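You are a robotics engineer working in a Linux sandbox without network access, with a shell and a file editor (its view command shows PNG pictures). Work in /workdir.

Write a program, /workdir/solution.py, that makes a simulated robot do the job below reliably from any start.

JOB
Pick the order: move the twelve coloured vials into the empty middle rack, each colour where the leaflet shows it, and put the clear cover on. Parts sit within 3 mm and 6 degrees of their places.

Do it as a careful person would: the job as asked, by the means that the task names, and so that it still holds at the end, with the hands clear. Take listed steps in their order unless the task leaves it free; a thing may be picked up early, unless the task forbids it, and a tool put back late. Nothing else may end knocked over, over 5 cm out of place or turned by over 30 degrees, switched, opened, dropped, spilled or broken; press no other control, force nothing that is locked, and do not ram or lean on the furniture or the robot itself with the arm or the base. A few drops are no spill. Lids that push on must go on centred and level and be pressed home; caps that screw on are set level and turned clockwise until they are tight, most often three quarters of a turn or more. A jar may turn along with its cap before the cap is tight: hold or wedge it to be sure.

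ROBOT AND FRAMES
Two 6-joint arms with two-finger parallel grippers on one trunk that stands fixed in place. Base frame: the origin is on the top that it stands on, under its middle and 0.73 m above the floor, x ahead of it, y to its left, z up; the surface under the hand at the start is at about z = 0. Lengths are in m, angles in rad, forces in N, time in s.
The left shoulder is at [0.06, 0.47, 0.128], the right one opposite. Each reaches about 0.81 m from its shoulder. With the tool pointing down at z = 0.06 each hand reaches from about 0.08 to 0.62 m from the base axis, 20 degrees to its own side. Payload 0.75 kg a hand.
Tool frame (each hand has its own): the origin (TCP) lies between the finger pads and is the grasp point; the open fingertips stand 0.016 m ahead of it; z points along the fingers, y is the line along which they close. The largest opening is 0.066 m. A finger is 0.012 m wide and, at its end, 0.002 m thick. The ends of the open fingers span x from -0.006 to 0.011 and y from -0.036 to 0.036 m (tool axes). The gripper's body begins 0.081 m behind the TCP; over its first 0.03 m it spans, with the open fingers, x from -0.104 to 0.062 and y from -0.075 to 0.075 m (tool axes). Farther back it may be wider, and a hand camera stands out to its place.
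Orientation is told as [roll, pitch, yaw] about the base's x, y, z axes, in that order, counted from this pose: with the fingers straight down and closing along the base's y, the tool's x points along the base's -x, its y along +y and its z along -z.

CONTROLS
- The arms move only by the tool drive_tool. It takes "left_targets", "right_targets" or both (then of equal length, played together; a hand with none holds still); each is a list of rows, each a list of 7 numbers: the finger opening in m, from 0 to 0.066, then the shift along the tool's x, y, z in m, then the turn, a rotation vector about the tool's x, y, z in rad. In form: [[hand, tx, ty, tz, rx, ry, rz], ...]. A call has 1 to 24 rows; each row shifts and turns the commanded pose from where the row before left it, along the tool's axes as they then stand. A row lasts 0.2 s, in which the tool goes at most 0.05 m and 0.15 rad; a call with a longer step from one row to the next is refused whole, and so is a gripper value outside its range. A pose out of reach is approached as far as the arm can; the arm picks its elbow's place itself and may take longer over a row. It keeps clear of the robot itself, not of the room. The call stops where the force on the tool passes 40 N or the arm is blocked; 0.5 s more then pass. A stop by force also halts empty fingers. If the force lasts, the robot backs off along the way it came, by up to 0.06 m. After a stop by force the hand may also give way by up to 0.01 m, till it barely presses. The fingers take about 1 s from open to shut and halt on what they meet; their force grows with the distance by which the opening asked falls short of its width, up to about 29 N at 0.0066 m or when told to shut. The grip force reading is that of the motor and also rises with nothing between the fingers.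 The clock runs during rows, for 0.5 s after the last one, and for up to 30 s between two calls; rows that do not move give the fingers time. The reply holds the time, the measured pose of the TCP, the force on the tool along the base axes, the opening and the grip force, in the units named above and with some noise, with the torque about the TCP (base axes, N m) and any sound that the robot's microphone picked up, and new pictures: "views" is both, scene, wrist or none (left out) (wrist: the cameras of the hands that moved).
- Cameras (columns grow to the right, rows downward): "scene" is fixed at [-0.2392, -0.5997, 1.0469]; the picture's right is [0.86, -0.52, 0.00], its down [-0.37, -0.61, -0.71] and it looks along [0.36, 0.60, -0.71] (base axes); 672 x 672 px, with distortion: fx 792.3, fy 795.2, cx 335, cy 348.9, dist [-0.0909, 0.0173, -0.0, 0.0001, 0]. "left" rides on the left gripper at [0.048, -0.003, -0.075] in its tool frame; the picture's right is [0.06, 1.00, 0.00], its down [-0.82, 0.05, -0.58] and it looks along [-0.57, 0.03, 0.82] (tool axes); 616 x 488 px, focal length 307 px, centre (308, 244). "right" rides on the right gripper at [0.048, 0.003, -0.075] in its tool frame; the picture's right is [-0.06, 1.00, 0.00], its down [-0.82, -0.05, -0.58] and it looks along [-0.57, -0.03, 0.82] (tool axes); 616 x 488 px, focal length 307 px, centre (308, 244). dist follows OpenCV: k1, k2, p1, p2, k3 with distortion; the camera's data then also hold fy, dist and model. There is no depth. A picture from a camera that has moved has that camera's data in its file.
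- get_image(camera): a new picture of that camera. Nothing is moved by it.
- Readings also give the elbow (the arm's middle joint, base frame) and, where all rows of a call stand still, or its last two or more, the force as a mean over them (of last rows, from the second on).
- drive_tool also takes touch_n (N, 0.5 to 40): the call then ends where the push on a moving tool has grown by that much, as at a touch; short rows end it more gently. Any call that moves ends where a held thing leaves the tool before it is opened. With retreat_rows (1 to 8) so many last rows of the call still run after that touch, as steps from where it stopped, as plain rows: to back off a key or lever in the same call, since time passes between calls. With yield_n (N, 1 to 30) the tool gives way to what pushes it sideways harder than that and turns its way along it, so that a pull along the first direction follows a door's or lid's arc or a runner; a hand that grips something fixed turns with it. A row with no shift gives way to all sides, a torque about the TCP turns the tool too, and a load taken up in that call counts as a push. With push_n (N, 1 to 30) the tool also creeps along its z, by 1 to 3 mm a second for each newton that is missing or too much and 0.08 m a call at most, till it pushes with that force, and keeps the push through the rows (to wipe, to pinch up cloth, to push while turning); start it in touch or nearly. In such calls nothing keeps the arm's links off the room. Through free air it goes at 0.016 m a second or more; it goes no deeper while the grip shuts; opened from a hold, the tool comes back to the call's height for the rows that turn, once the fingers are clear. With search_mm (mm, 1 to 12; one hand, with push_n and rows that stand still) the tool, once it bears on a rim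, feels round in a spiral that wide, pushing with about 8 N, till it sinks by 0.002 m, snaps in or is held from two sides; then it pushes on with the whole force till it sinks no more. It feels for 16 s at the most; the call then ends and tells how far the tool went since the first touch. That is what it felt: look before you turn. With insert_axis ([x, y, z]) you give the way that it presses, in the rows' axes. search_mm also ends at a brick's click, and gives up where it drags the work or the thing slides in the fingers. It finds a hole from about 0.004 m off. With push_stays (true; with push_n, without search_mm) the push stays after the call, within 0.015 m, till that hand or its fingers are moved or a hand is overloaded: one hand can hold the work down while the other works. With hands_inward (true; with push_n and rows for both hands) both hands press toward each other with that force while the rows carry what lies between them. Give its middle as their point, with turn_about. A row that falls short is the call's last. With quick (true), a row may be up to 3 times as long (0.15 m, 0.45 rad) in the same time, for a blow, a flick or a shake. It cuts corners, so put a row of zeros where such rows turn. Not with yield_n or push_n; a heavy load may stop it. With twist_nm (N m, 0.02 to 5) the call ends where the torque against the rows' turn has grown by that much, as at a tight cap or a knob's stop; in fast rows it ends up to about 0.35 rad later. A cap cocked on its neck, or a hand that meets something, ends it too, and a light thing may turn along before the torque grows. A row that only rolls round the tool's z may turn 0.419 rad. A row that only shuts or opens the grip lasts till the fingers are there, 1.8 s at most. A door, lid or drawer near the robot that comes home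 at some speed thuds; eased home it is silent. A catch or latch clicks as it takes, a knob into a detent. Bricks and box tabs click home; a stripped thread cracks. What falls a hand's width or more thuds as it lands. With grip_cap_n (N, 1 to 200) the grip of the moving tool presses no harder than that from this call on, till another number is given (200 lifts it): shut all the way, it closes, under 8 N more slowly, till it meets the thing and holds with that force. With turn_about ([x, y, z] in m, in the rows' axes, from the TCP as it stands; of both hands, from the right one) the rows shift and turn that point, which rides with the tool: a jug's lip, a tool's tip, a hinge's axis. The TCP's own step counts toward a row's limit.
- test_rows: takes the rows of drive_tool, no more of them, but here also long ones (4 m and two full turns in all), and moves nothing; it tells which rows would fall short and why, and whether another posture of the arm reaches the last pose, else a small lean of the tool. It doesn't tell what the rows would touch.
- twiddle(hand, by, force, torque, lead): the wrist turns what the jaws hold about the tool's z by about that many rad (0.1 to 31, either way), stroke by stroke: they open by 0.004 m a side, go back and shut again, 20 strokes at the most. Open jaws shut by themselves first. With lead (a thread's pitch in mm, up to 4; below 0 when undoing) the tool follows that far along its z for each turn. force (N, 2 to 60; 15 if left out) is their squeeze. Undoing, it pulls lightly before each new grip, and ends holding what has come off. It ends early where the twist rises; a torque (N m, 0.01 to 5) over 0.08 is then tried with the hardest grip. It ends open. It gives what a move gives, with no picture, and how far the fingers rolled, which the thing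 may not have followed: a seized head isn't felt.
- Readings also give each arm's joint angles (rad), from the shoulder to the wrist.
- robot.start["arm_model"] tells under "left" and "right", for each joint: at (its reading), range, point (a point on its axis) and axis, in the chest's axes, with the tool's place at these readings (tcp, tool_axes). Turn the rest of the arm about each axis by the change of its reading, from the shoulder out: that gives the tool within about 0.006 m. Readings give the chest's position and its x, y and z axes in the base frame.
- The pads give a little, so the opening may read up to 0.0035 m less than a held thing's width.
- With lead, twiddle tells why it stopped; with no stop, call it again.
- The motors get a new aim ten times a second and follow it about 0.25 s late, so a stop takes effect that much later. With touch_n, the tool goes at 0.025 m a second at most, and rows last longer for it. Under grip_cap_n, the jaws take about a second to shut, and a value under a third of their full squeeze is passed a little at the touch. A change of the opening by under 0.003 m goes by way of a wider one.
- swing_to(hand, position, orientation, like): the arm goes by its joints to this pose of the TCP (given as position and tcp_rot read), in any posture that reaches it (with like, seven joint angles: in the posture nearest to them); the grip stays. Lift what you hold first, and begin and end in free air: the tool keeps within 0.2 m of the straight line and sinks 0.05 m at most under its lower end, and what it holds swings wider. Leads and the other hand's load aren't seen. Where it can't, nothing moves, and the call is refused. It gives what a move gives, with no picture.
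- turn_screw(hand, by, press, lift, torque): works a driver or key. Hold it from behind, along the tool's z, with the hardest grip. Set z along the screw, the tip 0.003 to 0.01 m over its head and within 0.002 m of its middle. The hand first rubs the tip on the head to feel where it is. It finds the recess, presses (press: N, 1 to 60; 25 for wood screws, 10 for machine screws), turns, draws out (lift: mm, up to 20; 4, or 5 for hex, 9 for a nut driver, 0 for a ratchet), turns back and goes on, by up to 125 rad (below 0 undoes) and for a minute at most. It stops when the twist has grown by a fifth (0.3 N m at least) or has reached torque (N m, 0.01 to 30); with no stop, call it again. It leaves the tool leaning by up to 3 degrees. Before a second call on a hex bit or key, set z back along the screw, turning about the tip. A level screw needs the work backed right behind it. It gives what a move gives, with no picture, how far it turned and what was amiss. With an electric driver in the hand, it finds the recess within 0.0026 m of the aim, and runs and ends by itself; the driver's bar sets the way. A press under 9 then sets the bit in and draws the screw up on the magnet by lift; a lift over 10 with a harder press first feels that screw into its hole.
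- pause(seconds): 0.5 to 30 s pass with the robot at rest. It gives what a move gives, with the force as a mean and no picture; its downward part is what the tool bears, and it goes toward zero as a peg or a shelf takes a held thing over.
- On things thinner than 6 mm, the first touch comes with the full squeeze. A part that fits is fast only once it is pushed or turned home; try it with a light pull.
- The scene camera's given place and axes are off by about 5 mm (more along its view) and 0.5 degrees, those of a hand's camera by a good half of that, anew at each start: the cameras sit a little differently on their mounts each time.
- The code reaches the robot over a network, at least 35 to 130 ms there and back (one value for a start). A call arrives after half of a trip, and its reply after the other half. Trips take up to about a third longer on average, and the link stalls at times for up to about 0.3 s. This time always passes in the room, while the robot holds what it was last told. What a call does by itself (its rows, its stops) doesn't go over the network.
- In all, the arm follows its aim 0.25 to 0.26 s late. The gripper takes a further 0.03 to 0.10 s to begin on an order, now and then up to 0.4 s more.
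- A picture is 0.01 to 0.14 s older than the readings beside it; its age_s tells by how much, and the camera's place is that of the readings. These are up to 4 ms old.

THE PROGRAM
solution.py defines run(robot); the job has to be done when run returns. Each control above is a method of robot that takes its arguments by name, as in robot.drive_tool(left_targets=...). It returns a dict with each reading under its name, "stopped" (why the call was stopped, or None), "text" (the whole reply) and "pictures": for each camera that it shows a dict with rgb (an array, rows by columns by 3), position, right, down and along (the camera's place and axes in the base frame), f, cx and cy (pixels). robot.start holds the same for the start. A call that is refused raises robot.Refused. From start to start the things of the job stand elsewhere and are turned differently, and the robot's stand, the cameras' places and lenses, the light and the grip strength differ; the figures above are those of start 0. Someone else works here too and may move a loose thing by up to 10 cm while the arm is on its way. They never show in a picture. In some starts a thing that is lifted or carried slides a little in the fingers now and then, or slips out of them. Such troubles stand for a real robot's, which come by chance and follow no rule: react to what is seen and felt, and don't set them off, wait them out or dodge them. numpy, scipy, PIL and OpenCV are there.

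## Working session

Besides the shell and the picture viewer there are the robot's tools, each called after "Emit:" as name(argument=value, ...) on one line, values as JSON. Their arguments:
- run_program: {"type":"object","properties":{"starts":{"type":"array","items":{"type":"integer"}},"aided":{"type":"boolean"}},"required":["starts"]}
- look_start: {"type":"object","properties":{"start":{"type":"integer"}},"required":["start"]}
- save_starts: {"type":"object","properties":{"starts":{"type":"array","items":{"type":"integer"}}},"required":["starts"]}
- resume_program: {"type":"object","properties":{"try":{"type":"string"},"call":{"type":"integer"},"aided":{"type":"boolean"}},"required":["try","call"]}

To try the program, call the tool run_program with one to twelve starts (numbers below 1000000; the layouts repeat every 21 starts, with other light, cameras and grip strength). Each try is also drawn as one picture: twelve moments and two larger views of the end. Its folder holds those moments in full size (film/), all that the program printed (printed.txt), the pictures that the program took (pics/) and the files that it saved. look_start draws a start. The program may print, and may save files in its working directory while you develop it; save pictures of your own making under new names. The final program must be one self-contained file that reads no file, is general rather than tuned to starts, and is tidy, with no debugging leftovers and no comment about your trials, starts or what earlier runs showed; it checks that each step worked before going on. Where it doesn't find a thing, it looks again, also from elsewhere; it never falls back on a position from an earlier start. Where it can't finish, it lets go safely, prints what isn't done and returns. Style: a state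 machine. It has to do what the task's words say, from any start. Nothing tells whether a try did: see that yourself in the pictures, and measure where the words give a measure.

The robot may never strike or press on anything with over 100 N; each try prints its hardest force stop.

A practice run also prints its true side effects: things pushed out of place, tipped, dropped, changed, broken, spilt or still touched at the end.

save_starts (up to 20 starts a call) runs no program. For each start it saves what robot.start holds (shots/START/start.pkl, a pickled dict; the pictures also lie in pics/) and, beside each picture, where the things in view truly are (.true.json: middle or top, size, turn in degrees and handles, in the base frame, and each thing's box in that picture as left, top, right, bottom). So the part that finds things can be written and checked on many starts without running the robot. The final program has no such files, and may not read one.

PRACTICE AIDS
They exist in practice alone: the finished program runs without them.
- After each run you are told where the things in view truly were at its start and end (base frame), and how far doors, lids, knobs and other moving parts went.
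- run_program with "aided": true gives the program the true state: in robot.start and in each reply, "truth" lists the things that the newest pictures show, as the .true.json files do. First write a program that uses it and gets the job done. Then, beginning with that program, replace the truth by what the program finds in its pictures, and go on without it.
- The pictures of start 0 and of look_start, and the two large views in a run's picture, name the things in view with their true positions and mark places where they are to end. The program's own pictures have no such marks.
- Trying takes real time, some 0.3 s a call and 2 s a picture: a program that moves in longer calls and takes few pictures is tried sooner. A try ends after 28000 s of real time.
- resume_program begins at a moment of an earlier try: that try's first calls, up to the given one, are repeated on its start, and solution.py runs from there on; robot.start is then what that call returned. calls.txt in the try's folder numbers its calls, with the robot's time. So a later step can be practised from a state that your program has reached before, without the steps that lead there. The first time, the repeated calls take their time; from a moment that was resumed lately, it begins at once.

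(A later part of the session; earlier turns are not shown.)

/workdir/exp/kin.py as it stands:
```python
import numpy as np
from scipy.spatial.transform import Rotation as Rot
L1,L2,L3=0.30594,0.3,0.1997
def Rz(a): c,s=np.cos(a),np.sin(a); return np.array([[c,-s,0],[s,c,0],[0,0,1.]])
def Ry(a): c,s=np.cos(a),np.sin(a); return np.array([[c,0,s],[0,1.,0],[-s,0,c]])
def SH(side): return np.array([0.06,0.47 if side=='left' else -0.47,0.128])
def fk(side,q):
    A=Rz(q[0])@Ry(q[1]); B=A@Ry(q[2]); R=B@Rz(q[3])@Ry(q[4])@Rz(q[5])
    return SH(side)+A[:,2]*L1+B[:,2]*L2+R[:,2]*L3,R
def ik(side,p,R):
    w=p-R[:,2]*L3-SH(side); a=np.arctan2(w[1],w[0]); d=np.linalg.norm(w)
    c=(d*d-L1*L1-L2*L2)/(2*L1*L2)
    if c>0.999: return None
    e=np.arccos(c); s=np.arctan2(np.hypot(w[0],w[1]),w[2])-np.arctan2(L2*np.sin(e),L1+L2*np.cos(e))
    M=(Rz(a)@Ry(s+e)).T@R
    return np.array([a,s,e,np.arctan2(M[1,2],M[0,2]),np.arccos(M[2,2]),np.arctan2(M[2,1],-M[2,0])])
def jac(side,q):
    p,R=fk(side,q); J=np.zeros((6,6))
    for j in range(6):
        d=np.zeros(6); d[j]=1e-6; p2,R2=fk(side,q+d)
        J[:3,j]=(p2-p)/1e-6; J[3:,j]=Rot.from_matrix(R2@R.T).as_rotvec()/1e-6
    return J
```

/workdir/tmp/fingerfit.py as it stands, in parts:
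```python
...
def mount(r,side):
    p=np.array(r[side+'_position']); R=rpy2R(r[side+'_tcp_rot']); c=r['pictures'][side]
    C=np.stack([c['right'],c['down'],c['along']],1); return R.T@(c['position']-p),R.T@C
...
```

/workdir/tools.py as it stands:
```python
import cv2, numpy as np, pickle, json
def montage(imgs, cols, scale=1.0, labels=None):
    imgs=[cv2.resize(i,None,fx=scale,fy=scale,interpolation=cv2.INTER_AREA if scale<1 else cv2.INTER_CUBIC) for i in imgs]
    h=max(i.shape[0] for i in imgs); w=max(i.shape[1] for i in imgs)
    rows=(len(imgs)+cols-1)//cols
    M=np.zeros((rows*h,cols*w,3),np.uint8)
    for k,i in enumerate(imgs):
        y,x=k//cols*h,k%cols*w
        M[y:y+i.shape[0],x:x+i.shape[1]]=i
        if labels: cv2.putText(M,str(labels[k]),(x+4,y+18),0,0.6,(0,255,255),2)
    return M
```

```bash
cd /workdir; mkdir -p src; cat > src/a_head.py <<'EOF'
import itertools
from dataclasses import dataclass, field

import cv2
import numpy as np
from scipy.optimize import linear_sum_assignment
from scipy.spatial.transform import Rotation

# ----------------------------------------------------------------------------------------------
# Sizes (m). The world frame is the picking board's: origin on the table under the middle rack,
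# x towards the leaflet, z up.
# ----------------------------------------------------------------------------------------------
UP = np.array([0.0, 0.0, 1.0])
BOARD_HALF, BOARD_TOP = np.array([0.135, 0.310]), 0.008
MAT_HALF = np.array([0.1335, 0.3085])
RACKS = np.array([[0.0, 0.0], [0.06, 0.20], [-0.06, 0.20], [0.06, -0.20]])  # the middle one first
RACK_HALF, RACK_LEDGE = np.array([0.04275, 0.0639]), 0.025
DECK_HALF, RACK_TOP = np.array([0.0385, 0.0596]), 0.033
WELL_GRID = np.array([[x, y] for x in (0.027, 0.0, -0.027) for y in (0.045, 0.015, -0.015, -0.045)])
WELLS = (RACKS[:, None] + WELL_GRID).reshape(-1, 2)  # 0..11: the middle rack, A1 to C4
WELL_HALF, WELL_CHAMFER, WELL_FLOOR = 0.0064, 0.0014, 0.011
VIAL_LENGTH, CAP_LENGTH, CAP_RADIUS, TUBE_RADIUS = 0.048, 0.012, 0.0065, 0.0058


def unit(v):
    return v / (np.linalg.norm(v, axis=-1, keepdims=True) + 1e-12)


def turn(rotvec):
    return Rotation.from_rotvec(rotvec).as_matrix()


def rotvec(matrix):
    return Rotation.from_matrix(matrix).as_rotvec()


def rot_z(angle):
    return turn(np.multiply.outer(angle, UP))


def rot_y(angle):
    return turn(np.multiply.outer(angle, [0.0, 1.0, 0.0]))


@dataclass
class Pose:
    """A rigid placement: position p and axes R (as columns)."""
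    p: np.ndarray
    R: np.ndarray

    def __matmul__(self, other):
        return Pose(self.p + self.R @ other.p, self.R @ other.R)

    def inverse(self):
        return Pose(-self.R.T @ self.p, self.R.T)

    def apply(self, points):
        return np.asarray(points) @ self.R.T + self.p

    def local(self, points):
        return (np.asarray(points) - self.p) @ self.R

    def shifted(self, shift):
        return Pose(self.p + shift, self.R)

    def nudged(self, step):
        """Shifted by step[:3] and turned on the spot by step[3:], both in the outer axes."""
        return Pose(self.p + step[:3], turn(step[3:]) @ self.R)

    def step_to(self, other):
        return np.r_[other.p - self.p, rotvec(other.R @ self.R.T)]
EOF
cat > src/b_view.py <<'EOF'


# ----------------------------------------------------------------------------------------------
# Pictures and edges
# ----------------------------------------------------------------------------------------------
def sample(image, uv):
    """The image's values at pixel positions of any shape (..., 2)."""
    flat = np.ascontiguousarray(uv, np.float32).reshape(-1, 2)
    count = len(flat)
    flat = np.concatenate([flat, np.zeros((1024 - count % 1024, 2), np.float32)])
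    values = cv2.remap(image, flat.reshape(-1, 1024, 2), None, cv2.INTER_LINEAR,
                       borderMode=cv2.BORDER_REPLICATE)
    return values.reshape(-1, *image.shape[2:])[:count].reshape(uv.shape[:-1] + image.shape[2:])


class View:
    """A picture, its lens and the camera's pose."""

    def __init__(self, picture):
        self.rgb = np.asarray(picture["rgb"], np.uint8)
        self.focal = np.array([picture["f"], picture.get("fy", picture["f"])], float)
        self.centre = np.array([picture["cx"], picture["cy"]]) - 0.5
        self.radial = np.asarray(picture.get("dist", (0.0, 0.0)), float)[:2]
        axes = np.stack([picture["right"], picture["down"], picture["along"]], axis=1)
        self.pose = Pose(np.array(picture["position"], float), turn(rotvec(axes)))
        self.free = np.ones(self.rgb.shape[:2], np.uint8)  # 0 where the hand hides the scene
        self.located = False

    def project(self, points, pose=None):
        x = (pose or self.pose).local(points)
        flat = x[..., :2] / np.maximum(x[..., 2:], 1e-3)
        r2 = np.minimum((flat ** 2).sum(-1, keepdims=True), 2.0)
        return flat * (1 + self.radial[0] * r2 + self.radial[1] * r2 ** 2) * self.focal + self.centre

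    def ray(self, uv):
        flat = (np.asarray(uv, float) - self.centre) / self.focal
        r2 = (flat ** 2).sum(-1, keepdims=True)
        flat = flat / (1 + self.radial[0] * r2 + self.radial[1] * r2 ** 2)
        return unit(np.concatenate([flat, np.ones_like(r2)], -1)) @ self.pose.R.T

    def on_level(self, uv, height):
        ray = self.ray(uv)
        return self.pose.p + ray * (height - self.pose.p[2]) / np.minimum(ray[..., 2:], -1e-3)

    def shows(self, uv, margin=3):
        rows, columns = self.free.shape
        inside = (uv >= margin).all(-1) & (uv[..., 0] < columns - margin) & (uv[..., 1] < rows - margin)
        at = np.clip(uv, 0, (columns - 1, rows - 1)).astype(int)
        return inside & (self.free[at[..., 1], at[..., 0]] > 0)

    def hide(self, points, margin):
        """Marks what lies behind a convex body as hidden."""
        hull = cv2.convexHull(np.clip(self.project(points), -3000, 3000).astype(np.int32))
        cv2.fillConvexPoly(self.free, hull, 0)
        cv2.polylines(self.free, [hull], True, 0, 2 * margin + 1)

    def pixel_jacobian(self, points):
        """How the points' pixels move as the camera is nudged: (n, 2, 6)."""
        base = self.project(points)
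        return np.stack([self.project(points, self.pose.nudged(1e-6 * e)) - base for e in np.eye(6)], -1) / 1e-6


def log_colour(rgb):
    return np.log(np.asarray(rgb, np.float32) + 14.0)


def blueness(rgb):
    log = log_colour(rgb)
    return log[..., 2] - np.maximum(log[..., 1], log[..., 0])


def greenness(rgb):
    return log_colour(rgb) @ np.float32([-0.5, 1.0, -0.5])


def edge_profiles(image, a, b, normal, reach, along=5):
    """Values across each pixel segment a-b, from -reach to reach along its normal."""
    middle = a[:, None] + np.linspace(0.1, 0.9, along)[:, None] * (b - a)[:, None]
    grid = middle[:, None] + np.arange(-reach, reach + 1)[:, None, None] * normal[:, None, None]
    return sample(image, grid).mean(2)


def peak_offsets(strength, sharp):
    """Per row, the best peak of strength: its sub-pixel offset from the middle (by sharp) and height."""
    rows = np.arange(len(strength))
    at = strength[:, 2:-2].argmax(1) + 2
    height = strength[rows, at]
    at += sharp[rows[:, None], at[:, None] + [-1, 0, 1]].argmax(1) - 1
    left, top, right = (sharp[rows, at + k] for k in (-1, 0, 1))
    fine = np.clip(0.5 * (left - right) / np.minimum(left - 2 * top + right, -1e-6), -0.7, 0.7)
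    return at + fine - (strength.shape[1] - 1) / 2, height


def outward_normals(a, b, outside):
    direction = unit(b - a)
    normal = np.stack([-direction[:, 1], direction[:, 0]], 1)
    return normal * np.sign(((outside - a) * normal).sum(1, keepdims=True))


def robust_step(jacobian, offsets, weights, information, pull, scale):
    """Least squares jacobian @ step = offsets that ignores outliers, drawn towards pull by a prior."""
    step = np.zeros(jacobian.shape[1])
    for width in (3 * scale, 2 * scale, scale, scale):
        w = weights / (1 + ((offsets - jacobian @ step) / width) ** 2) ** 2
        gained = jacobian.T * w @ jacobian
        step = np.linalg.solve(gained + information, jacobian.T @ (w * offsets) + information @ pull)
    return step, gained


# ----------------------------------------------------------------------------------------------
# Where a camera is, from the edges of the racks and the board
# ----------------------------------------------------------------------------------------------
OUTLINE, WELL_RIM, MAT_EDGE = range(3)
SIDES = ((0, 1), (0, -1), (1, 1), (1, -1))  # axis and sign of a rectangle's sides


def board_edges(eye):
    """Short pieces of the edges seen from eye: both ends, a point outside, and the kind."""
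    pieces = []

    def add(centre, axis, sign, out, height, half, count, kind):
        piece = np.zeros((count, 10))
        cuts = np.linspace(-half, half, count + 1) + centre[1 - axis]
        piece[:, [axis, 3 + axis, 6 + axis]] = centre[axis] + sign * np.array([out, out, out + 0.003])
        piece[:, [1 - axis, 4 - axis, 7 - axis]] = np.stack([cuts[:-1], cuts[1:], cuts[:-1]], 1)
        piece[:, [2, 5, 8, 9]] = height, height, height, kind
        pieces.append(piece)

    for axis, sign in SIDES:
        def bearing(centre, out, height):
            return (out - sign * (eye[axis] - centre[axis])) / (eye[2] - height)

        for centre in RACKS:
            out, height, half = max(
                (DECK_HALF[axis], RACK_TOP - 0.0003, DECK_HALF[1 - axis] - 0.003),
                (RACK_HALF[axis], RACK_LEDGE, DECK_HALF[1 - axis] - 0.003),
                (RACK_HALF[axis], BOARD_TOP, RACK_HALF[1 - axis] - 0.024),
                key=lambda edge: bearing(centre, edge[0], edge[1]))
            add(centre, axis, sign, out, height, half, round(half / 0.005), OUTLINE)
        for centre in WELLS:
            out, height = min((WELL_HALF, RACK_TOP - WELL_CHAMFER), (WELL_HALF + WELL_CHAMFER, RACK_TOP),
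                              key=lambda edge: bearing(centre, *edge))
            add(centre, axis, sign, out, height, 0.0055, 1, WELL_RIM)
        add((0, 0), axis, sign, MAT_HALF[axis], BOARD_TOP, MAT_HALF[1 - axis] - 0.008,
            round(MAT_HALF[1 - axis] / 0.01), MAT_EDGE)
    pieces = np.concatenate(pieces)
    return pieces[:, 0:3], pieces[:, 3:6], pieces[:, 6:9], pieces[:, 9].astype(int)


def edge_strengths(colours, kind):
    """How much each step along the colour profiles looks like an edge of its kind, and its sharp form."""
    def fall(values, gap):
        padded = np.pad(values, ((0, 0), (gap, gap)), "edge")
        return padded[:, :-2 * gap] - padded[:, 2 * gap:]

    blue, green, light = blueness(colours), greenness(colours), log_colour(colours[..., 2])
    inside, outside = np.roll(blue, 2, axis=1), np.roll(blue, -2, axis=1)
    plain_blue = colours[..., 2] - colours[..., 1]
    strengths = (fall(blue, 1) / 0.3 * np.clip((inside - 0.15) / 0.2, 0, 1) * np.clip((0.6 - outside) / 0.2, 0, 1),
                 -fall(light, 1) / 0.4 * np.clip((outside - 0.2) / 0.2, 0, 1) * np.clip((inside - 0.25) / 0.2, 0, 1),
                 fall(green, 1) / 0.1 * np.clip((np.roll(green, 2, axis=1) - 0.03) / 0.05, 0, 1))
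    sharps = (fall(plain_blue, 1), -fall(colours[..., 2], 1), fall(colours @ [-0.5, 1.0, -0.5], 1))
    return np.choose(kind[:, None], strengths), np.choose(kind[:, None], sharps)


def behind_vials(eye, points, vials):
    """Whether the points are hidden from eye by the upright vials at (x, y, top)."""
    hidden = np.zeros(len(points), bool)
    for x, y, top in vials:
        far = (eye[:2] - points[:, :2]) * np.clip((top - points[:, 2:]) / (eye[2] - points[:, 2:]), 0, 1)
        to = np.array([x, y]) - points[:, :2]
        share = np.clip((to * far).sum(1) / ((far ** 2).sum(1) + 1e-12), 0, 1)
        hidden |= np.linalg.norm(to - share[:, None] * far, axis=1) < CAP_RADIUS + 0.001
    return hidden


def measure_edges(view, image, reach, vials, kinds):
    a3, b3, outside, kind = board_edges(view.pose.p)
    a, b, middle = view.project(a3), view.project(b3), (a3 + b3) / 2
    normal = outward_normals(a, b, view.project(outside))
    use = np.isin(kind, kinds) & (view.pose.local(middle)[:, 2] > 0.03) & (np.linalg.norm(b - a, axis=1) > 4)
    for end, side in itertools.product((a, b), (-3, 3)):
        use &= view.shows(end + side * normal, 1)
    use[use] = ~behind_vials(view.pose.p, middle[use], vials)
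    colours = edge_profiles(image, a[use], b[use], normal[use], reach + 2)
    strength, sharp = edge_strengths(colours, kind[use])
    jacobian = np.einsum("ni,nij->nj", normal[use], view.pixel_jacobian(middle[use]))
    return strength, sharp, jacobian, kind[use], middle[use]


def locate_camera(view, spread, vials=()):
    """Corrects view.pose, given as off by the covariance spread. Returns the information gained or None."""
    guess, image = view.pose, view.rgb.astype(np.float32)
    information = np.linalg.inv(spread)
    strength, _, jacobian, _, _ = measure_edges(view, image, 2, vials, (OUTLINE, WELL_RIM, MAT_EDGE))
    if len(jacobian) < 10:
        return None
    reach = int(np.clip(3 * np.percentile(np.sqrt(((jacobian @ spread) * jacobian).sum(1)), 80), 6, 70))
    kinds = (OUTLINE, MAT_EDGE) if reach > 14 else (OUTLINE, WELL_RIM, MAT_EDGE)
    strength, _, jacobian, _, _ = measure_edges(view, image, reach, vials, kinds)
    view.pose = view.pose.nudged(best_nudge(np.clip(strength, 0, 1), jacobian, spread))
    for reach, scale in ((8, 3.0), (5, 1.5), (3, 0.9), (3, 0.7)):
        strength, sharp, jacobian, kind, middle = measure_edges(view, image, reach, vials, (OUTLINE, WELL_RIM, MAT_EDGE))
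        near = 1 - 0.5 * np.linspace(-1, 1, strength.shape[1]) ** 2
        offsets, height = peak_offsets(np.minimum(strength, 1 + 0.1 * strength) * near, sharp)
        weights = np.clip(2 * height - 0.5, 0, 1) * np.where(kind == MAT_EDGE, 0.5, 1.5)
        step, gained = robust_step(jacobian, offsets, weights, information, view.pose.step_to(guess), scale)
        view.pose = view.pose.nudged(step)
    agree = (weights > 0.2) & (np.abs(offsets - jacobian @ step) < 1.0)
    view.debug = (middle, kind, offsets - jacobian @ step, weights, agree)
    view.located = bool(agree.sum() >= 10 and agree.mean() > 0.3)
    if not view.located:
        view.pose = guess
    return gained if view.located else None


def best_nudge(strength, jacobian, spread):
    """The step, likely under spread, that puts most edges on strong places: a random search that narrows."""
    if len(strength) == 0:
        return np.zeros(len(spread))
    rng, root = np.random.default_rng(0), np.linalg.cholesky(spread)
    moves, rows = jacobian @ root, np.arange(len(strength))
    half = strength.shape[1] // 2
    pool, blur = np.zeros((1, len(spread))), max(half / 9, 1.2)
    scatter = np.eye(len(spread))
    while blur > 1:
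        wide = cv2.GaussianBlur(cv2.dilate(strength.astype(np.float32), np.ones((1, int(blur) * 2 + 1))), (0, 1), blur / 2)
        wide[:, [0, -1]] = 0.1
        tries = np.repeat(pool, 3000 // len(pool), axis=0)
        tries = np.concatenate([pool, tries + rng.standard_normal(tries.shape) @ scatter.T])
        at = np.clip(np.rint(tries @ moves.T).astype(int) + half, 0, 2 * half)
        score = wide[rows, at].sum(1) - 0.3 * (tries ** 2).sum(1)
        pool = tries[np.argsort(-score)[:30]]
        scatter = np.linalg.cholesky(np.linalg.inv(
            moves.T @ moves / (len(moves) * (0.4 * blur) ** 2) + 4 * np.eye(len(spread))))
        blur *= 0.7
    return root @ pool[0]
EOF
cat > dev.py <<'EOF'
import glob,pickle,json,sys,time
def load(*extra):
    src=''.join(open(f).read() for f in sorted(glob.glob('/workdir/src/*.py')))
    open('/workdir/tmp/lib.py','w').write(src)
    sys.path.insert(0,'/workdir/tmp')
load()
from lib import *
from tools import montage
np.set_printoptions(precision=2,suppress=True,linewidth=200)
def board_true(st):
    T=json.load(open(f'/workdir/shots/{st%21}/pics/000_scene.true.json'))['things']
    b=[t['centre'] for t in T if t['name'].startswith('black') and abs(t['centre'][2]-0.035)<0.001]
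    b=max(b,key=lambda c:c[0]); return np.array([b[0]-0.06,b[1]-0.245,0])
def draw_loc(v,s=1):
    im=cv2.resize(v.rgb[...,::-1],None,fx=s,fy=s,interpolation=cv2.INTER_CUBIC).copy()
    if hasattr(v,'debug'):
        m,k,o,w,a=v.debug
        for uv,ok,ww in zip(v.project(m),a,w):
            cv2.circle(im,tuple(np.rint((uv+.5)*s-.5).astype(int).tolist()),2,(0,255,0) if ok else (0,0,255) if ww>.2 else (255,0,255),-1)
    return im
EOF
cat > tmp/loc1.py <<'EOF'
import sys; sys.path.insert(0,'.')
from dev import *
R0=np.diag([-1.,1,-1])
def tool(r,side): return Pose(np.array(r[side+'_position']),Rotation.from_euler('xyz',r[side+'_tcp_rot']).as_matrix()@R0)
ms=pickle.load(open('tmp/mounts.pkl','rb'))
FING=np.array([[8.2,0,16],[-1.6,0,16],[8.2,2,16],[-1.6,2,16],[19,5,-38],[19,25,-38],[-32,8.5,-66],[-32,35,-66]])*1e-3
KN=np.array([[x,y,z] for x,z in((24,-42),(27,-50),(24,-60),(0,-40),(-30,-66)) for y in(6,37)])*1e-3
out=[];ims=[]
for st in (3,6,9):
    d=pickle.load(open(f'runs/004_start{st}/log.pkl','rb')); B=board_true(st)
    for l in d['log']:
        side=l['side']; r=l['r']
        if l['tag']!='cal': continue
        v=View(r['pictures'][side]); T=tool(r,side); M=T.inverse()@v.pose; m=ms[(st,side)]
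        M2=Pose(M.p+m[:3],M.R@turn(m[3:])); read=v.pose
        v.pose=M2
        for s in(-1,1):
            for P in(FING,KN): v.hide((P+[0,r[side+'_opening']/2,0])*[1,s,1],3)
        v.pose=(T@M2).shifted(-B); g=v.pose
        t=time.time()
        G=locate_camera(v,np.diag([.008]*3+[.05]*3)**2)
        Tt=(v.pose@M2.inverse()).shifted(B); e=T.step_to(Tt)
        out.append(dict(st=st,side=side,T=T,Tt=Tt,G=G,M=M2,l=dict(cp=l['cp'],cR=l['cR']),v=v,B=B))
        if st==6: print(side,v.located,e[:3]*1000,np.degrees(e[3:]),hasattr(v,'debug') and (int(v.debug[4].sum()),len(v.debug[4])),'%.2f'%(time.time()-t))
        im=draw_loc(v); im[v.free==0]//=2; ims.append(im)
print([o['v'].located for o in out].count(True),len(out))
pickle.dump(out,open('tmp/loc.pkl','wb'))
cv2.imwrite('tmp/a.png',montage([i[:330] for i in ims[48:72]],4,0.8))
EOF
python3 tmp/loc1.py
```

```text
left True [-6.15 -7.37  2.3 ] [-1.5   3.7   0.87] (47, 98) 0.06
left True [-2.98 -2.05  4.91] [-5.4   2.93  1.01] (55, 119) 0.05
left True [-4.68 -1.43  3.78] [-3.57  2.79  1.39] (128, 243) 0.06
left True [-5.54  1.13  6.13] [-5.28  2.12 -1.08] (86, 112) 0.05
left True [-6.24  1.76  0.65] [-3.15  2.93  0.24] (39, 43) 0.04
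left True [-1.15 -7.48  6.99] [-3.18  2.8   1.75] (47, 107) 0.05
left True [-5.15 -0.25  2.89] [-3.85  3.57 -0.97] (101, 154) 0.05
left True [-7.65 -0.78  4.9 ] [-5.17  3.09  0.2 ] (35, 80) 0.05
left True [-11.44  -2.25   3.4 ] [-4.27  2.48  1.04] (66, 153) 0.06
left True [-7.65 -6.96  3.85] [-4.04  2.69  0.12] (70, 153) 0.05
left True [ -6.07 -10.13   4.64] [-1.96  2.52  1.24] (38, 86) 0.05
left True [ 4.56 -2.01 10.04] [-4.3   0.92  2.36] (81, 169) 0.05
left True [-3.94 -0.37  7.37] [-4.43  1.09 -0.39] (116, 192) 0.06
left True [-4.07 -4.7  12.63] [-5.16  6.33  1.02] (42, 86) 0.05
left True [-5.64 -1.11  5.  ] [-4.26  3.77 -0.57] (95, 166) 0.08
left True [-8.16  0.55 -0.53] [-3.71  0.44  0.19] (36, 73) 0.05
left True [-4.06  2.33  1.75] [-2.98  3.33  0.72] (74, 87) 0.05
left True [-1.65  0.1   8.29] [-3.97  5.14 -1.34] (42, 68) 0.06
left True [-6.87 -2.31  3.73] [-4.38  3.47  0.03] (53, 143) 0.06
left True [ -5.44 -10.     4.84] [-2.09  1.97  1.11] (49, 106) 0.06
left True [-7.26 -1.01  0.32] [-3.65  5.15  0.39] (89, 141) 0.06
left True [-5.76 -0.34  3.05] [-4.01  4.63 -0.82] (53, 76) 0.05
left True [-4.68 -0.17  6.95] [-4.02  2.19 -0.51] (56, 98) 0.06
left True [-5.55 -0.51  4.63] [-5.67  2.58 -0.31] (65, 99) 0.05
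right True [-2.6   1.    4.13] [-1.61 -1.72  0.43] (58, 122) 0.06
right True [-1.13  1.51 -0.8 ] [-0.75 -1.8   0.87] (50, 77) 0.05
right True [2.56 0.36 2.25] [-1.67  0.11  0.77] (101, 159) 0.07
right True [ 1.08 -0.76 -1.43] [-0.89 -0.91  0.09] (60, 121) 0.06
right True [-1.09  2.89  0.69] [-0.53 -1.46  1.04] (52, 106) 0.05
right True [-10.51   1.12   0.94] [-2.04 -4.37  0.35] (39, 85) 0.05
right True [-0.56  3.22  1.63] [-1.43 -1.39 -0.25] (82, 178) 0.07
right True [1.28 0.46 2.38] [-3.31 -0.62  0.72] (28, 83) 0.05
right True [ 0.46  0.06 -1.24] [-1.74 -0.82  0.66] (97, 179) 0.06
right True [5.43 1.9  5.28] [-2.27  0.74  0.56] (61, 108) 0.05
right True [-0.9  -2.25  0.02] [-0.11 -1.34  1.89] (42, 91) 0.05
right True [-2.19  1.89 -0.65] [-1.08 -1.76  0.69] (75, 116) 0.06
right True [ 2.12  2.47 -1.19] [-1.72 -0.32  0.16] (94, 135) 0.06
right True [-1.01  2.53  1.08] [-2.38 -1.45  0.32] (34, 50) 0.05
right True [ 0.51  0.87 -0.82] [-0.72 -0.85  0.16] (75, 101) 0.04
right True [2.58 0.49 0.67] [-1.26 -0.9   0.39] (131, 245) 0.06
right True [-3.11 -0.39 -1.89] [-1.12 -2.57  0.54] (62, 86) 0.04
right True [-1.13 -1.16  4.14] [-1.64 -0.91  0.41] (89, 146) 0.05
right True [ 0.88  0.68 -0.45] [-1.24 -1.28  0.6 ] (69, 102) 0.05
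right True [-0.32  0.1  -3.98] [-1.48 -0.92  0.17] (55, 116) 0.05
right True [-0.54 -0.08 -1.47] [-1.45 -1.25  0.54] (104, 227) 0.06
right True [-0.07  1.24 -1.21] [-0.76 -1.43  0.39] (80, 133) 0.05
right True [2.23 0.94 3.48] [-2.27 -0.27  0.89] (41, 71) 0.05
right True [-2.36 -1.18 -2.15] [-1.57 -0.3   0.86] (106, 224) 0.06
143 144
```

View /workdir/tmp/a.png

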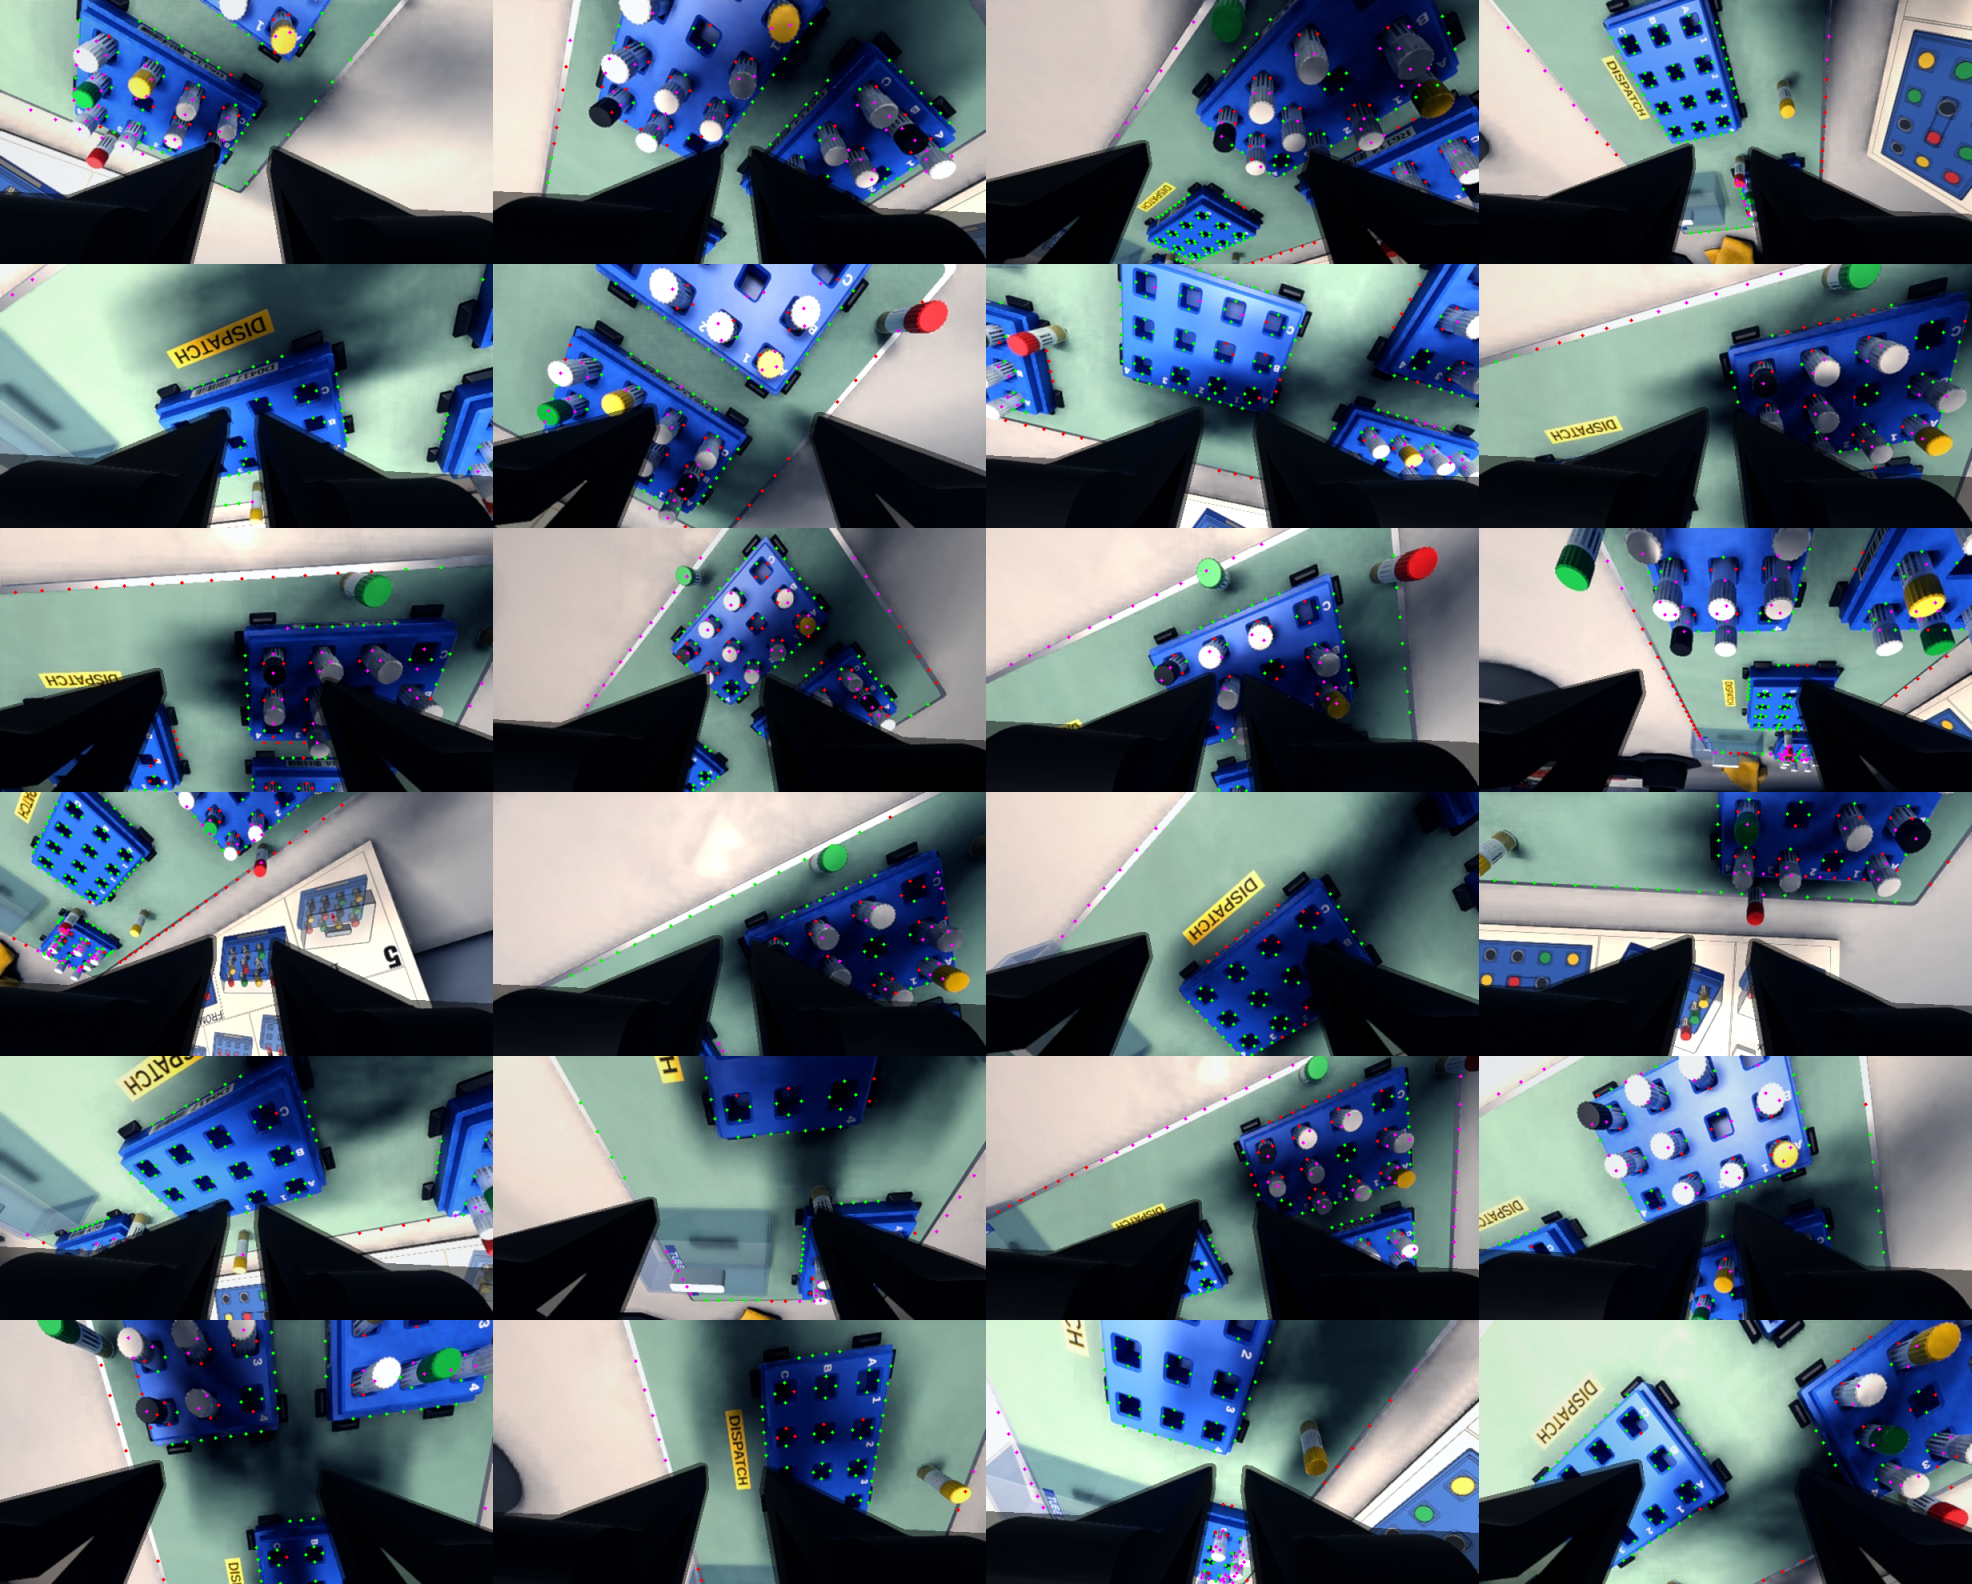

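```bash
cd /workdir; cat > tmp/geo.py <<'EOF'
import sys; sys.path.insert(0,'.')
from dev import *
import lib
out=pickle.load(open('tmp/loc.pkl','rb'))
names=['MAT0','MAT1','DECK0','DECK1','LEDGE','RH0','RH1','WH','CH','MATZ']
def setp(p):
    lib.MAT_HALF=p[0:2].copy(); lib.DECK_HALF=p[2:4].copy(); lib.RACK_LEDGE=p[4]; lib.RACK_HALF=p[5:7].copy(); lib.WELL_HALF=p[7]; lib.WELL_CHAMFER=p[8]; lib.BOARD_TOP=p[9]
p=np.array([0.1325,0.3075,0.0385,0.0596,0.025,0.04275,0.0639,0.0064,0.0014,0.008])
for it in range(4):
    H=np.eye(10)/0.003**2; b=np.zeros(10); tot=[]
    for o in out:
        v=o['v']; setp(p); 
        vials=[] 
        G=locate_camera(v,np.diag([.002]*3+[.01]*3)**2)
        if not v.located: continue
        m,k,r,w,a=v.debug
        A,Bb,O,K=board_edges(v.pose.p); mid=(A+Bb)/2
        ix=np.array([np.linalg.norm(mid-x,axis=1).argmin() for x in m])
        n=outward_normals(v.project(A[ix]),v.project(Bb[ix]),v.project(O[ix]))
        J=np.einsum('ni,nij->nj',n,v.pixel_jacobian(mid[ix])); D=[]
        for e in np.eye(10):
            setp(p+1e-6*e); A2,B2,_,_=board_edges(v.pose.p)
            if len(A2)!=len(A): D=None;break
            D.append(((v.project(((A2+B2)/2)[ix])-v.project(mid[ix]))*n).sum(1)/1e-6)
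        if D is None: continue
        D=np.stack(D,1); ww=w/(1+(r/(1.5 if it<2 else .7))**2)**2*(np.abs(D).max(1)<1e4)
        Hpp=J.T*ww@J+np.eye(6)*1e2; Hpg=J.T*ww@D
        H+=D.T*ww@D-Hpg.T@np.linalg.solve(Hpp,Hpg); b+=D.T@(ww*r)-Hpg.T@np.linalg.solve(Hpp,J.T@(ww*r))
        tot.append(np.c_[k,r,w,a])
    p=p+np.linalg.solve(H,b); tot=np.concatenate(tot)
    print(dict(zip(names,np.round(p*1000,2).tolist())),[(round(tot[tot[:,0]==k,3].mean(),2),round(np.median(np.abs(tot[(tot[:,0]==k)&(tot[:,2]>.5),1])),2)) for k in range(3)])
# top view
acc=np.zeros((2,800,1400,3)); cnt=np.zeros((2,800,1400,1))
xs,ys=np.meshgrid(np.arange(-400,400)*5e-4,np.arange(-700,700)*5e-4,indexing='ij')
ims=[]
for o in out[48:96]:
    v=o['v']
    if not v.located: continue
    uv=v.project(np.stack([xs,ys,xs*0+0.008],-1)); w=v.shows(uv)/np.linalg.norm(np.stack([xs,ys,xs*0],-1)-v.pose.p,axis=-1)**4*(v.pose.local(np.stack([xs,ys,xs*0],-1))[...,2]>0.02)
    acc[0]+=sample(v.rgb,uv)*w[...,None]; cnt[0]+=w[...,None]
im=(acc[0]/(cnt[0]+1e-9)).astype(np.uint8)[...,::-1].copy()
for k in range(0,1400,100): cv2.line(im,(k,0),(k,20),(0,255,255)); cv2.putText(im,str(k//2-350),(k,35),0,0.5,(0,0,255))
for k in range(0,800,100): cv2.line(im,(0,k),(20,k),(0,255,255)); cv2.putText(im,str(k//2-200),(22,k),0,0.5,(0,0,255))
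cv2.imwrite('tmp/a.png',im)
pickle.dump(out,open('tmp/loc2.pkl','wb'))
EOF
python3 tmp/geo.py
```

```text
{'MAT0': 131.2, 'MAT1': 306.31, 'DECK0': 38.61, 'DECK1': 59.69, 'LEDGE': 25.32, 'RH0': 42.57, 'RH1': 63.67, 'WH': 6.36, 'CH': 1.56, 'MATZ': 8.33} [(np.float64(0.74), np.float64(0.27)), (np.float64(0.59), np.float64(0.36)), (np.float64(0.27), np.float64(nan))]
{'MAT0': 130.25, 'MAT1': 305.53, 'DECK0': 38.69, 'DECK1': 59.75, 'LEDGE': 25.35, 'RH0': 42.53, 'RH1': 63.6, 'WH': 6.35, 'CH': 1.54, 'MATZ': 8.53} [(np.float64(0.79), np.float64(0.23)), (np.float64(0.6), np.float64(0.29)), (np.float64(0.4), np.float64(nan))]
{'MAT0': 129.94, 'MAT1': 305.17, 'DECK0': 38.71, 'DECK1': 59.79, 'LEDGE': 25.12, 'RH0': 42.58, 'RH1': 63.61, 'WH': 6.32, 'CH': 1.52, 'MATZ': 8.64} [(np.float64(0.79), np.float64(0.22)), (np.float64(0.6), np.float64(0.28)), (np.float64(0.6), np.float64(nan))]
{'MAT0': 129.74, 'MAT1': 304.92, 'DECK0': 38.73, 'DECK1': 59.82, 'LEDGE': 24.96, 'RH0': 42.62, 'RH1': 63.62, 'WH': 6.3, 'CH': 1.5, 'MATZ': 8.73} [(np.float64(0.79), np.float64(0.21)), (np.float64(0.6), np.float64(0.26)), (np.float64(0.66), np.float64(nan))]
numpy/_core/fromnumeric.py:3860: RuntimeWarning: Mean of empty slice.
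  return _methods._mean(a, axis=axis, dtype=dtype,
numpy/_core/_methods.py:144: RuntimeWarning: invalid value encountered in scalar divide
  ret = ret.dtype.type(ret / rcount)
```

View /workdir/tmp/a.png

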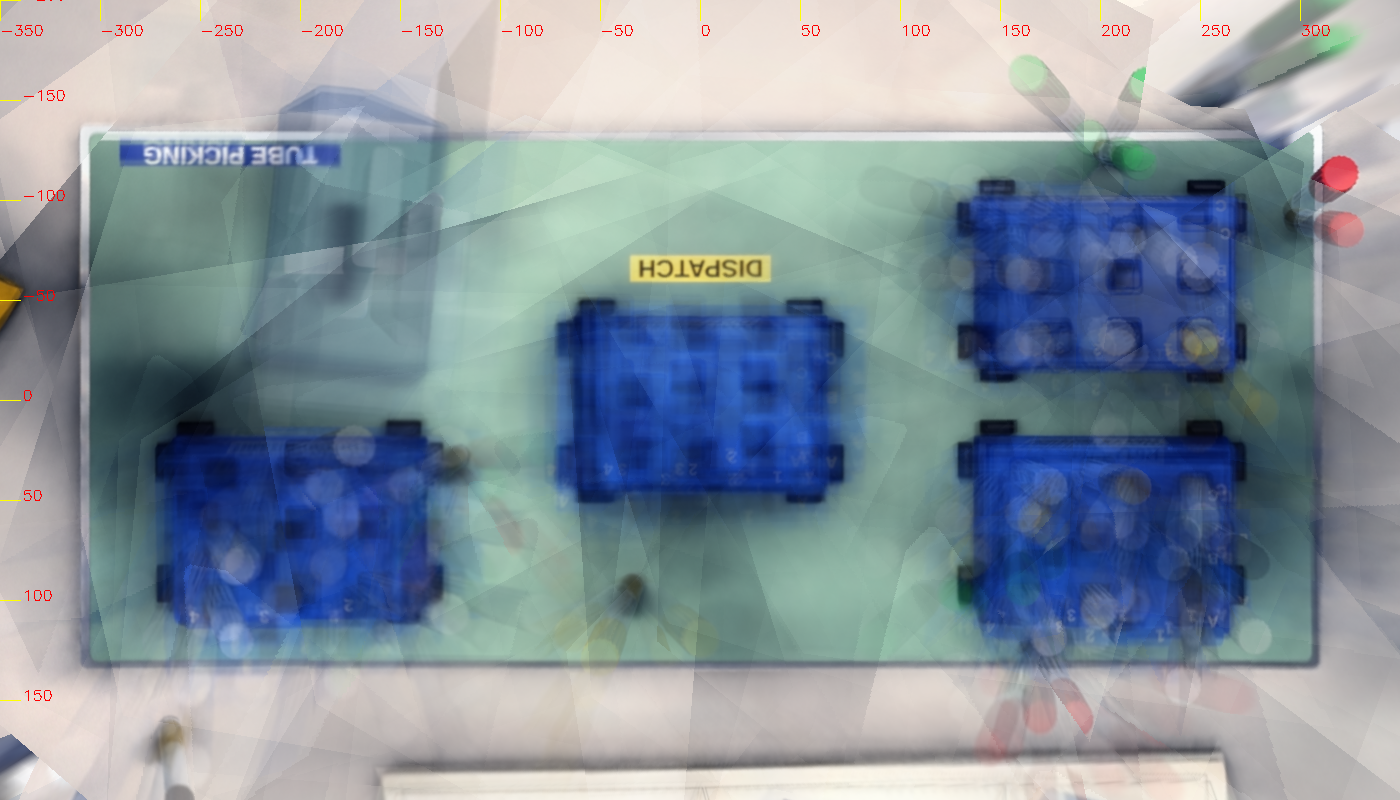

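```bash
cd /workdir; python3 - <<'EOF'
import re
s=open('src/a_head.py').read()
s=s.replace("MAT_HALF = np.array([0.1335, 0.3085])","MAT_HALF = np.array([0.130, 0.305])\nLABEL_CENTRE, LABEL_HALF = np.array([-0.0658, 0.0]), np.array([0.0066, 0.0352])")
s=s.replace("np.array([0.04275, 0.0639]), 0.025","np.array([0.0427, 0.0637]), 0.025").replace("np.array([0.0385, 0.0596])","np.array([0.0387, 0.0598])").replace("0.0064, 0.0014, 0.011","0.0063, 0.0015, 0.011")
open('src/a_head.py','w').write(s)
s=open('src/b_view.py').read()
s=s.replace("OUTLINE, WELL_RIM, MAT_EDGE = range(3)","OUTLINE, WELL_RIM, MAT_EDGE, LABEL_EDGE = ALL_EDGES = range(4)")
s=s.replace("(OUTLINE, WELL_RIM, MAT_EDGE)","ALL_EDGES").replace("(OUTLINE, MAT_EDGE) if","(OUTLINE, MAT_EDGE, LABEL_EDGE) if")
s=s.replace("""round(MAT_HALF[1 - axis] / 0.01), MAT_EDGE)
""","""round(MAT_HALF[1 - axis] / 0.01), MAT_EDGE)
        add(LABEL_CENTRE, axis, sign, LABEL_HALF[axis], BOARD_TOP, LABEL_HALF[1 - axis] - 0.001,
            round(LABEL_HALF[1 - axis] / 0.006), LABEL_EDGE)
""").replace("MAT_HALF[axis], BOARD_TOP,","MAT_HALF[axis], BOARD_TOP + 0.0003,")
s=s.replace("""0.03) / 0.05, 0, 1))
""","""0.03) / 0.05, 0, 1),
                 fall(warm, 1) / 0.3 * np.clip((np.roll(warm, 2, axis=1) - 0.15) / 0.2, 0, 1))
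""").replace("""fall(colours @ [-0.5, 1.0, -0.5], 1))
""","""fall(colours @ [-0.5, 1.0, -0.5], 1),
              fall(colours[..., 0] - colours[..., 2], 1))
""").replace("""    plain_blue = c""","""    warm = log_colour(colours[..., 0]) - light
    plain_blue = c""")
open('src/b_view.py','w').write(s)
EOF
cat > tmp/kinfit.py <<'EOF'
import sys; sys.path.insert(0,'.'); sys.path.insert(0,'exp')
from dev import *
import kin
from scipy.optimize import least_squares
out=pickle.load(open('tmp/loc2.pkl','rb'))
W=np.array([0,0,0,0,0,0.]);
occ=[]
for o in out:
    v=o['v']; o['G']=locate_camera(v,np.diag([.004]*3+[.02]*3)**2)
pickle.dump(out,open('tmp/loc3.pkl','wb'))
lab=np.concatenate([np.c_[o['v'].debug[0],o['v'].debug[2]][(o['v'].debug[1]==3)&(o['v'].debug[3]>.5)] for o in out if o['v'].located])
for nm,m in(('near',lab[:,0]<-0.072),('far',lab[:,0]>-0.0595),('l',lab[:,1]>.035),('r',lab[:,1]<-.035)): print(nm,np.median(lab[m,3]),m.sum())
def grav(q):
    s1=np.sin(q[1]); s2=np.sin(q[1]+q[2]); p,R=kin.fk('left',q); J=kin.jac('left',q)
    tw=-(np.cross(J[3:].T,R[:,2])[:,2])
    return s1,s2,tw
for st in(3,6,9):
  for side in('left','right'):
    S=[o for o in out if o['st']==st and o['side']==side and o['G'] is not None]
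    prev=None
    for o in S:
        o['q']=kin.ik(side,o['T'].p,o['T'].R); o['g']=grav(o['q']); o['qc']=kin.ik(side,o['l']['cp'],o['l']['cR'])
        o['dir']=np.zeros(6) if prev is None else np.tanh((o['q']-prev)/0.03); prev=o['q']
    def pred(x,o,lvl):
        s1,s2,tw=o['g']; dq=x[:6].copy()
        if lvl>=1: dq+=np.array([0,x[6]*s1+x[7]*s2,x[8]*s2,x[9]*tw[3],x[10]*tw[4],0])
        if lvl>=2: dq+=x[11:17]*o['dir']
        if lvl>=3: dq+=x[29:35]*np.sin(o['q'])+x[35:41]*np.cos(o['q'])
        p,R=kin.fk(side,o['q']+dq)
        return (Pose(p,R).nudged(np.r_[x[23:26],0,0,0])@Pose(x[17:20],turn(x[20:23]))@o['M']).shifted(-o['B'])
    pr=np.r_[[.05]*6,[.05]*5,[.01]*6,[.0005]*3,[.005]*3,[.001]*3,[1]*3,[.02]*12]
    for lvl in(0,1,2,3):
        def res(x):
            r=[]
            for o in S:
                C=np.linalg.inv(o['G']+np.eye(6))*2+np.diag([.0002]*3+[.002]*3)**2
                r.append(np.linalg.cholesky(np.linalg.inv(C)).T@pred(x,o,lvl).step_to(o['v'].pose))
            return np.r_[np.concatenate(r),x/pr]
        f=least_squares(res,np.zeros(41),x_scale=pr,loss='soft_l1',f_scale=2,max_nfev=15); x=f.x
        E=np.array([(pred(x,o,lvl)@o['M'].inverse()).step_to(o['v'].pose@o['M'].inverse()) for o in S])
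        print(st,side,lvl,'cost %.0f'%f.cost,'rms',np.sqrt((E**2).mean(0))*1000,'max',np.abs(E[:,:3]).max()*1000//0.1/10)
        if lvl in(2,): print('     off',x[:6]*1000,'g',x[6:11]*1000,'bl',x[11:17]*1000,'tool',x[17:23]*1000,'base',x[23:26]*1000)
EOF
python3 tmp/kinfit.py
```

```text
near 0.19533363120908948 380
far -0.04169843064259453 420
l -0.01644583903230995 66
r 0.11220822396603763 64
3 left 0 cost 71 rms [ 2.56  0.58  1.04  4.54 22.8   1.44] max 10.2
3 left 1 cost 69 rms [ 2.52  0.57  1.05  4.51 23.06  1.35] max 10.0
3 left 2 cost 66 rms [ 2.44  0.59  1.06  4.32 23.36  1.35] max 9.8
     off [ 12.77  -1.86  -5.21 -45.88  -2.56  39.54] g [-1.59 -2.4   3.66  5.47  2.33] bl [ 0.02 -0.08 -0.58  0.21  0.51  0.23] tool [-0.08  0.01 -0.45  4.12 -3.12  0.37] base [-0.26  1.62 -0.25]
3 left 3 cost 63 rms [ 2.43  0.58  1.05  4.38 23.28  1.38] max 9.6
3 right 0 cost 40 rms [1.05 0.54 0.61 2.4  7.69 1.98] max 3.3
3 right 1 cost 39 rms [1.03 0.55 0.62 2.41 7.62 1.83] max 3.2
3 right 2 cost 53 rms [1.11 0.75 0.63 2.72 7.8  2.01] max 3.0
     off [ 20.08 -10.36  14.42 -49.09 -36.35 -34.2 ] g [ 3.72  2.48 -5.04 11.61  0.16] bl [ 0.36 -0.05  0.34  0.95 -0.18 -0.21] tool [ 0.35  0.31 -0.15 -1.27  0.99 -0.34] base [-3.36  1.41  0.04]
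3 right 3 cost 36 rms [1.01 0.49 0.59 2.39 7.82 1.76] max 3.3
6 left 0 cost 58 rms [ 1.18  1.1   0.97  8.05 11.68  2.79] max 4.0
6 left 1 cost 56 rms [ 1.15  1.08  0.99  7.77 11.56  2.75] max 4.0
6 left 2 cost 55 rms [ 1.17  1.06  0.98  7.88 11.47  2.75] max 4.0
     off [ 24.05  -3.12  -8.1  -86.81 -14.68  35.73] g [-2.47  2.51  1.53  2.06 -0.24] bl [ 0.08 -0.17 -0.14  0.33  0.26  0.1 ] tool [ 0.14  0.12 -0.19  5.13 -5.22  0.34] base [-3.78  4.78  0.07]
6 left 3 cost 48 rms [ 1.15  1.05  0.97  8.27 11.31  2.34] max 4.0
6 right 0 cost 79 rms [ 2.43  1.01  0.81  6.28 14.87  4.72] max 11.6
6 right 1 cost 77 rms [ 2.44  1.    0.83  6.25 14.78  4.73] max 11.6
6 right 2 cost 74 rms [ 2.44  0.96  0.81  6.38 14.67  4.56] max 11.7
     off [  8.73  -6.14   3.82 -29.29  -1.14   4.82] g [ 1.69 11.06 -4.07  2.36  1.09] bl [-0.2  -0.03  0.35  0.06 -0.39 -0.91] tool [ 0.56  0.15 -0.48  0.43 -0.68  0.05] base [-0.58  1.67  1.33]
6 right 3 cost 73 rms [ 2.44  0.98  0.81  6.32 14.65  4.55] max 11.6
9 left 0 cost 98 rms [ 2.76  1.31  0.92  7.64 23.34  4.6 ] max 9.4
9 left 1 cost 97 rms [ 2.77  1.3   1.    7.41 23.19  4.62] max 9.4
9 left 2 cost 96 rms [ 2.76  1.31  1.01  7.44 23.27  4.69] max 9.4
     off [ -3.15  -4.27  17.1    7.55 -11.88  -7.1 ] g [  3.17   3.03 -12.43  -0.47  -1.  ] bl [ 0.14 -0.24  0.01  0.14  0.15 -0.15] tool [ 0.2  -0.09 -0.66  1.53 -1.4  -0.07] base [-0.41 -0.97  0.21]
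9 left 3 cost 93 rms [ 2.75  1.24  0.99  7.29 23.21  4.65] max 9.4
9 right 0 cost 73 rms [0.84 0.51 0.99 3.94 6.32 1.87] max 2.4
9 right 1 cost 68 rms [0.82 0.49 1.   3.55 6.3  1.9 ] max 2.2
9 right 2 cost 65 rms [0.83 0.5  0.99 3.47 6.36 1.93] max 2.2
     off [ -2.5   -5.68  20.74   3.   -11.3  -40.05] g [  3.45   9.71 -16.54  -2.12   1.47] bl [-0.05 -0.25 -0.07  0.64  0.75 -0.29] tool [ 0.61 -0.07 -0.65  1.12 -3.98 -0.37] base [-0.68  0.67  0.76]
9 right 3 cost 62 rms [0.81 0.49 0.95 3.4  6.5  1.86] max 2.2
```

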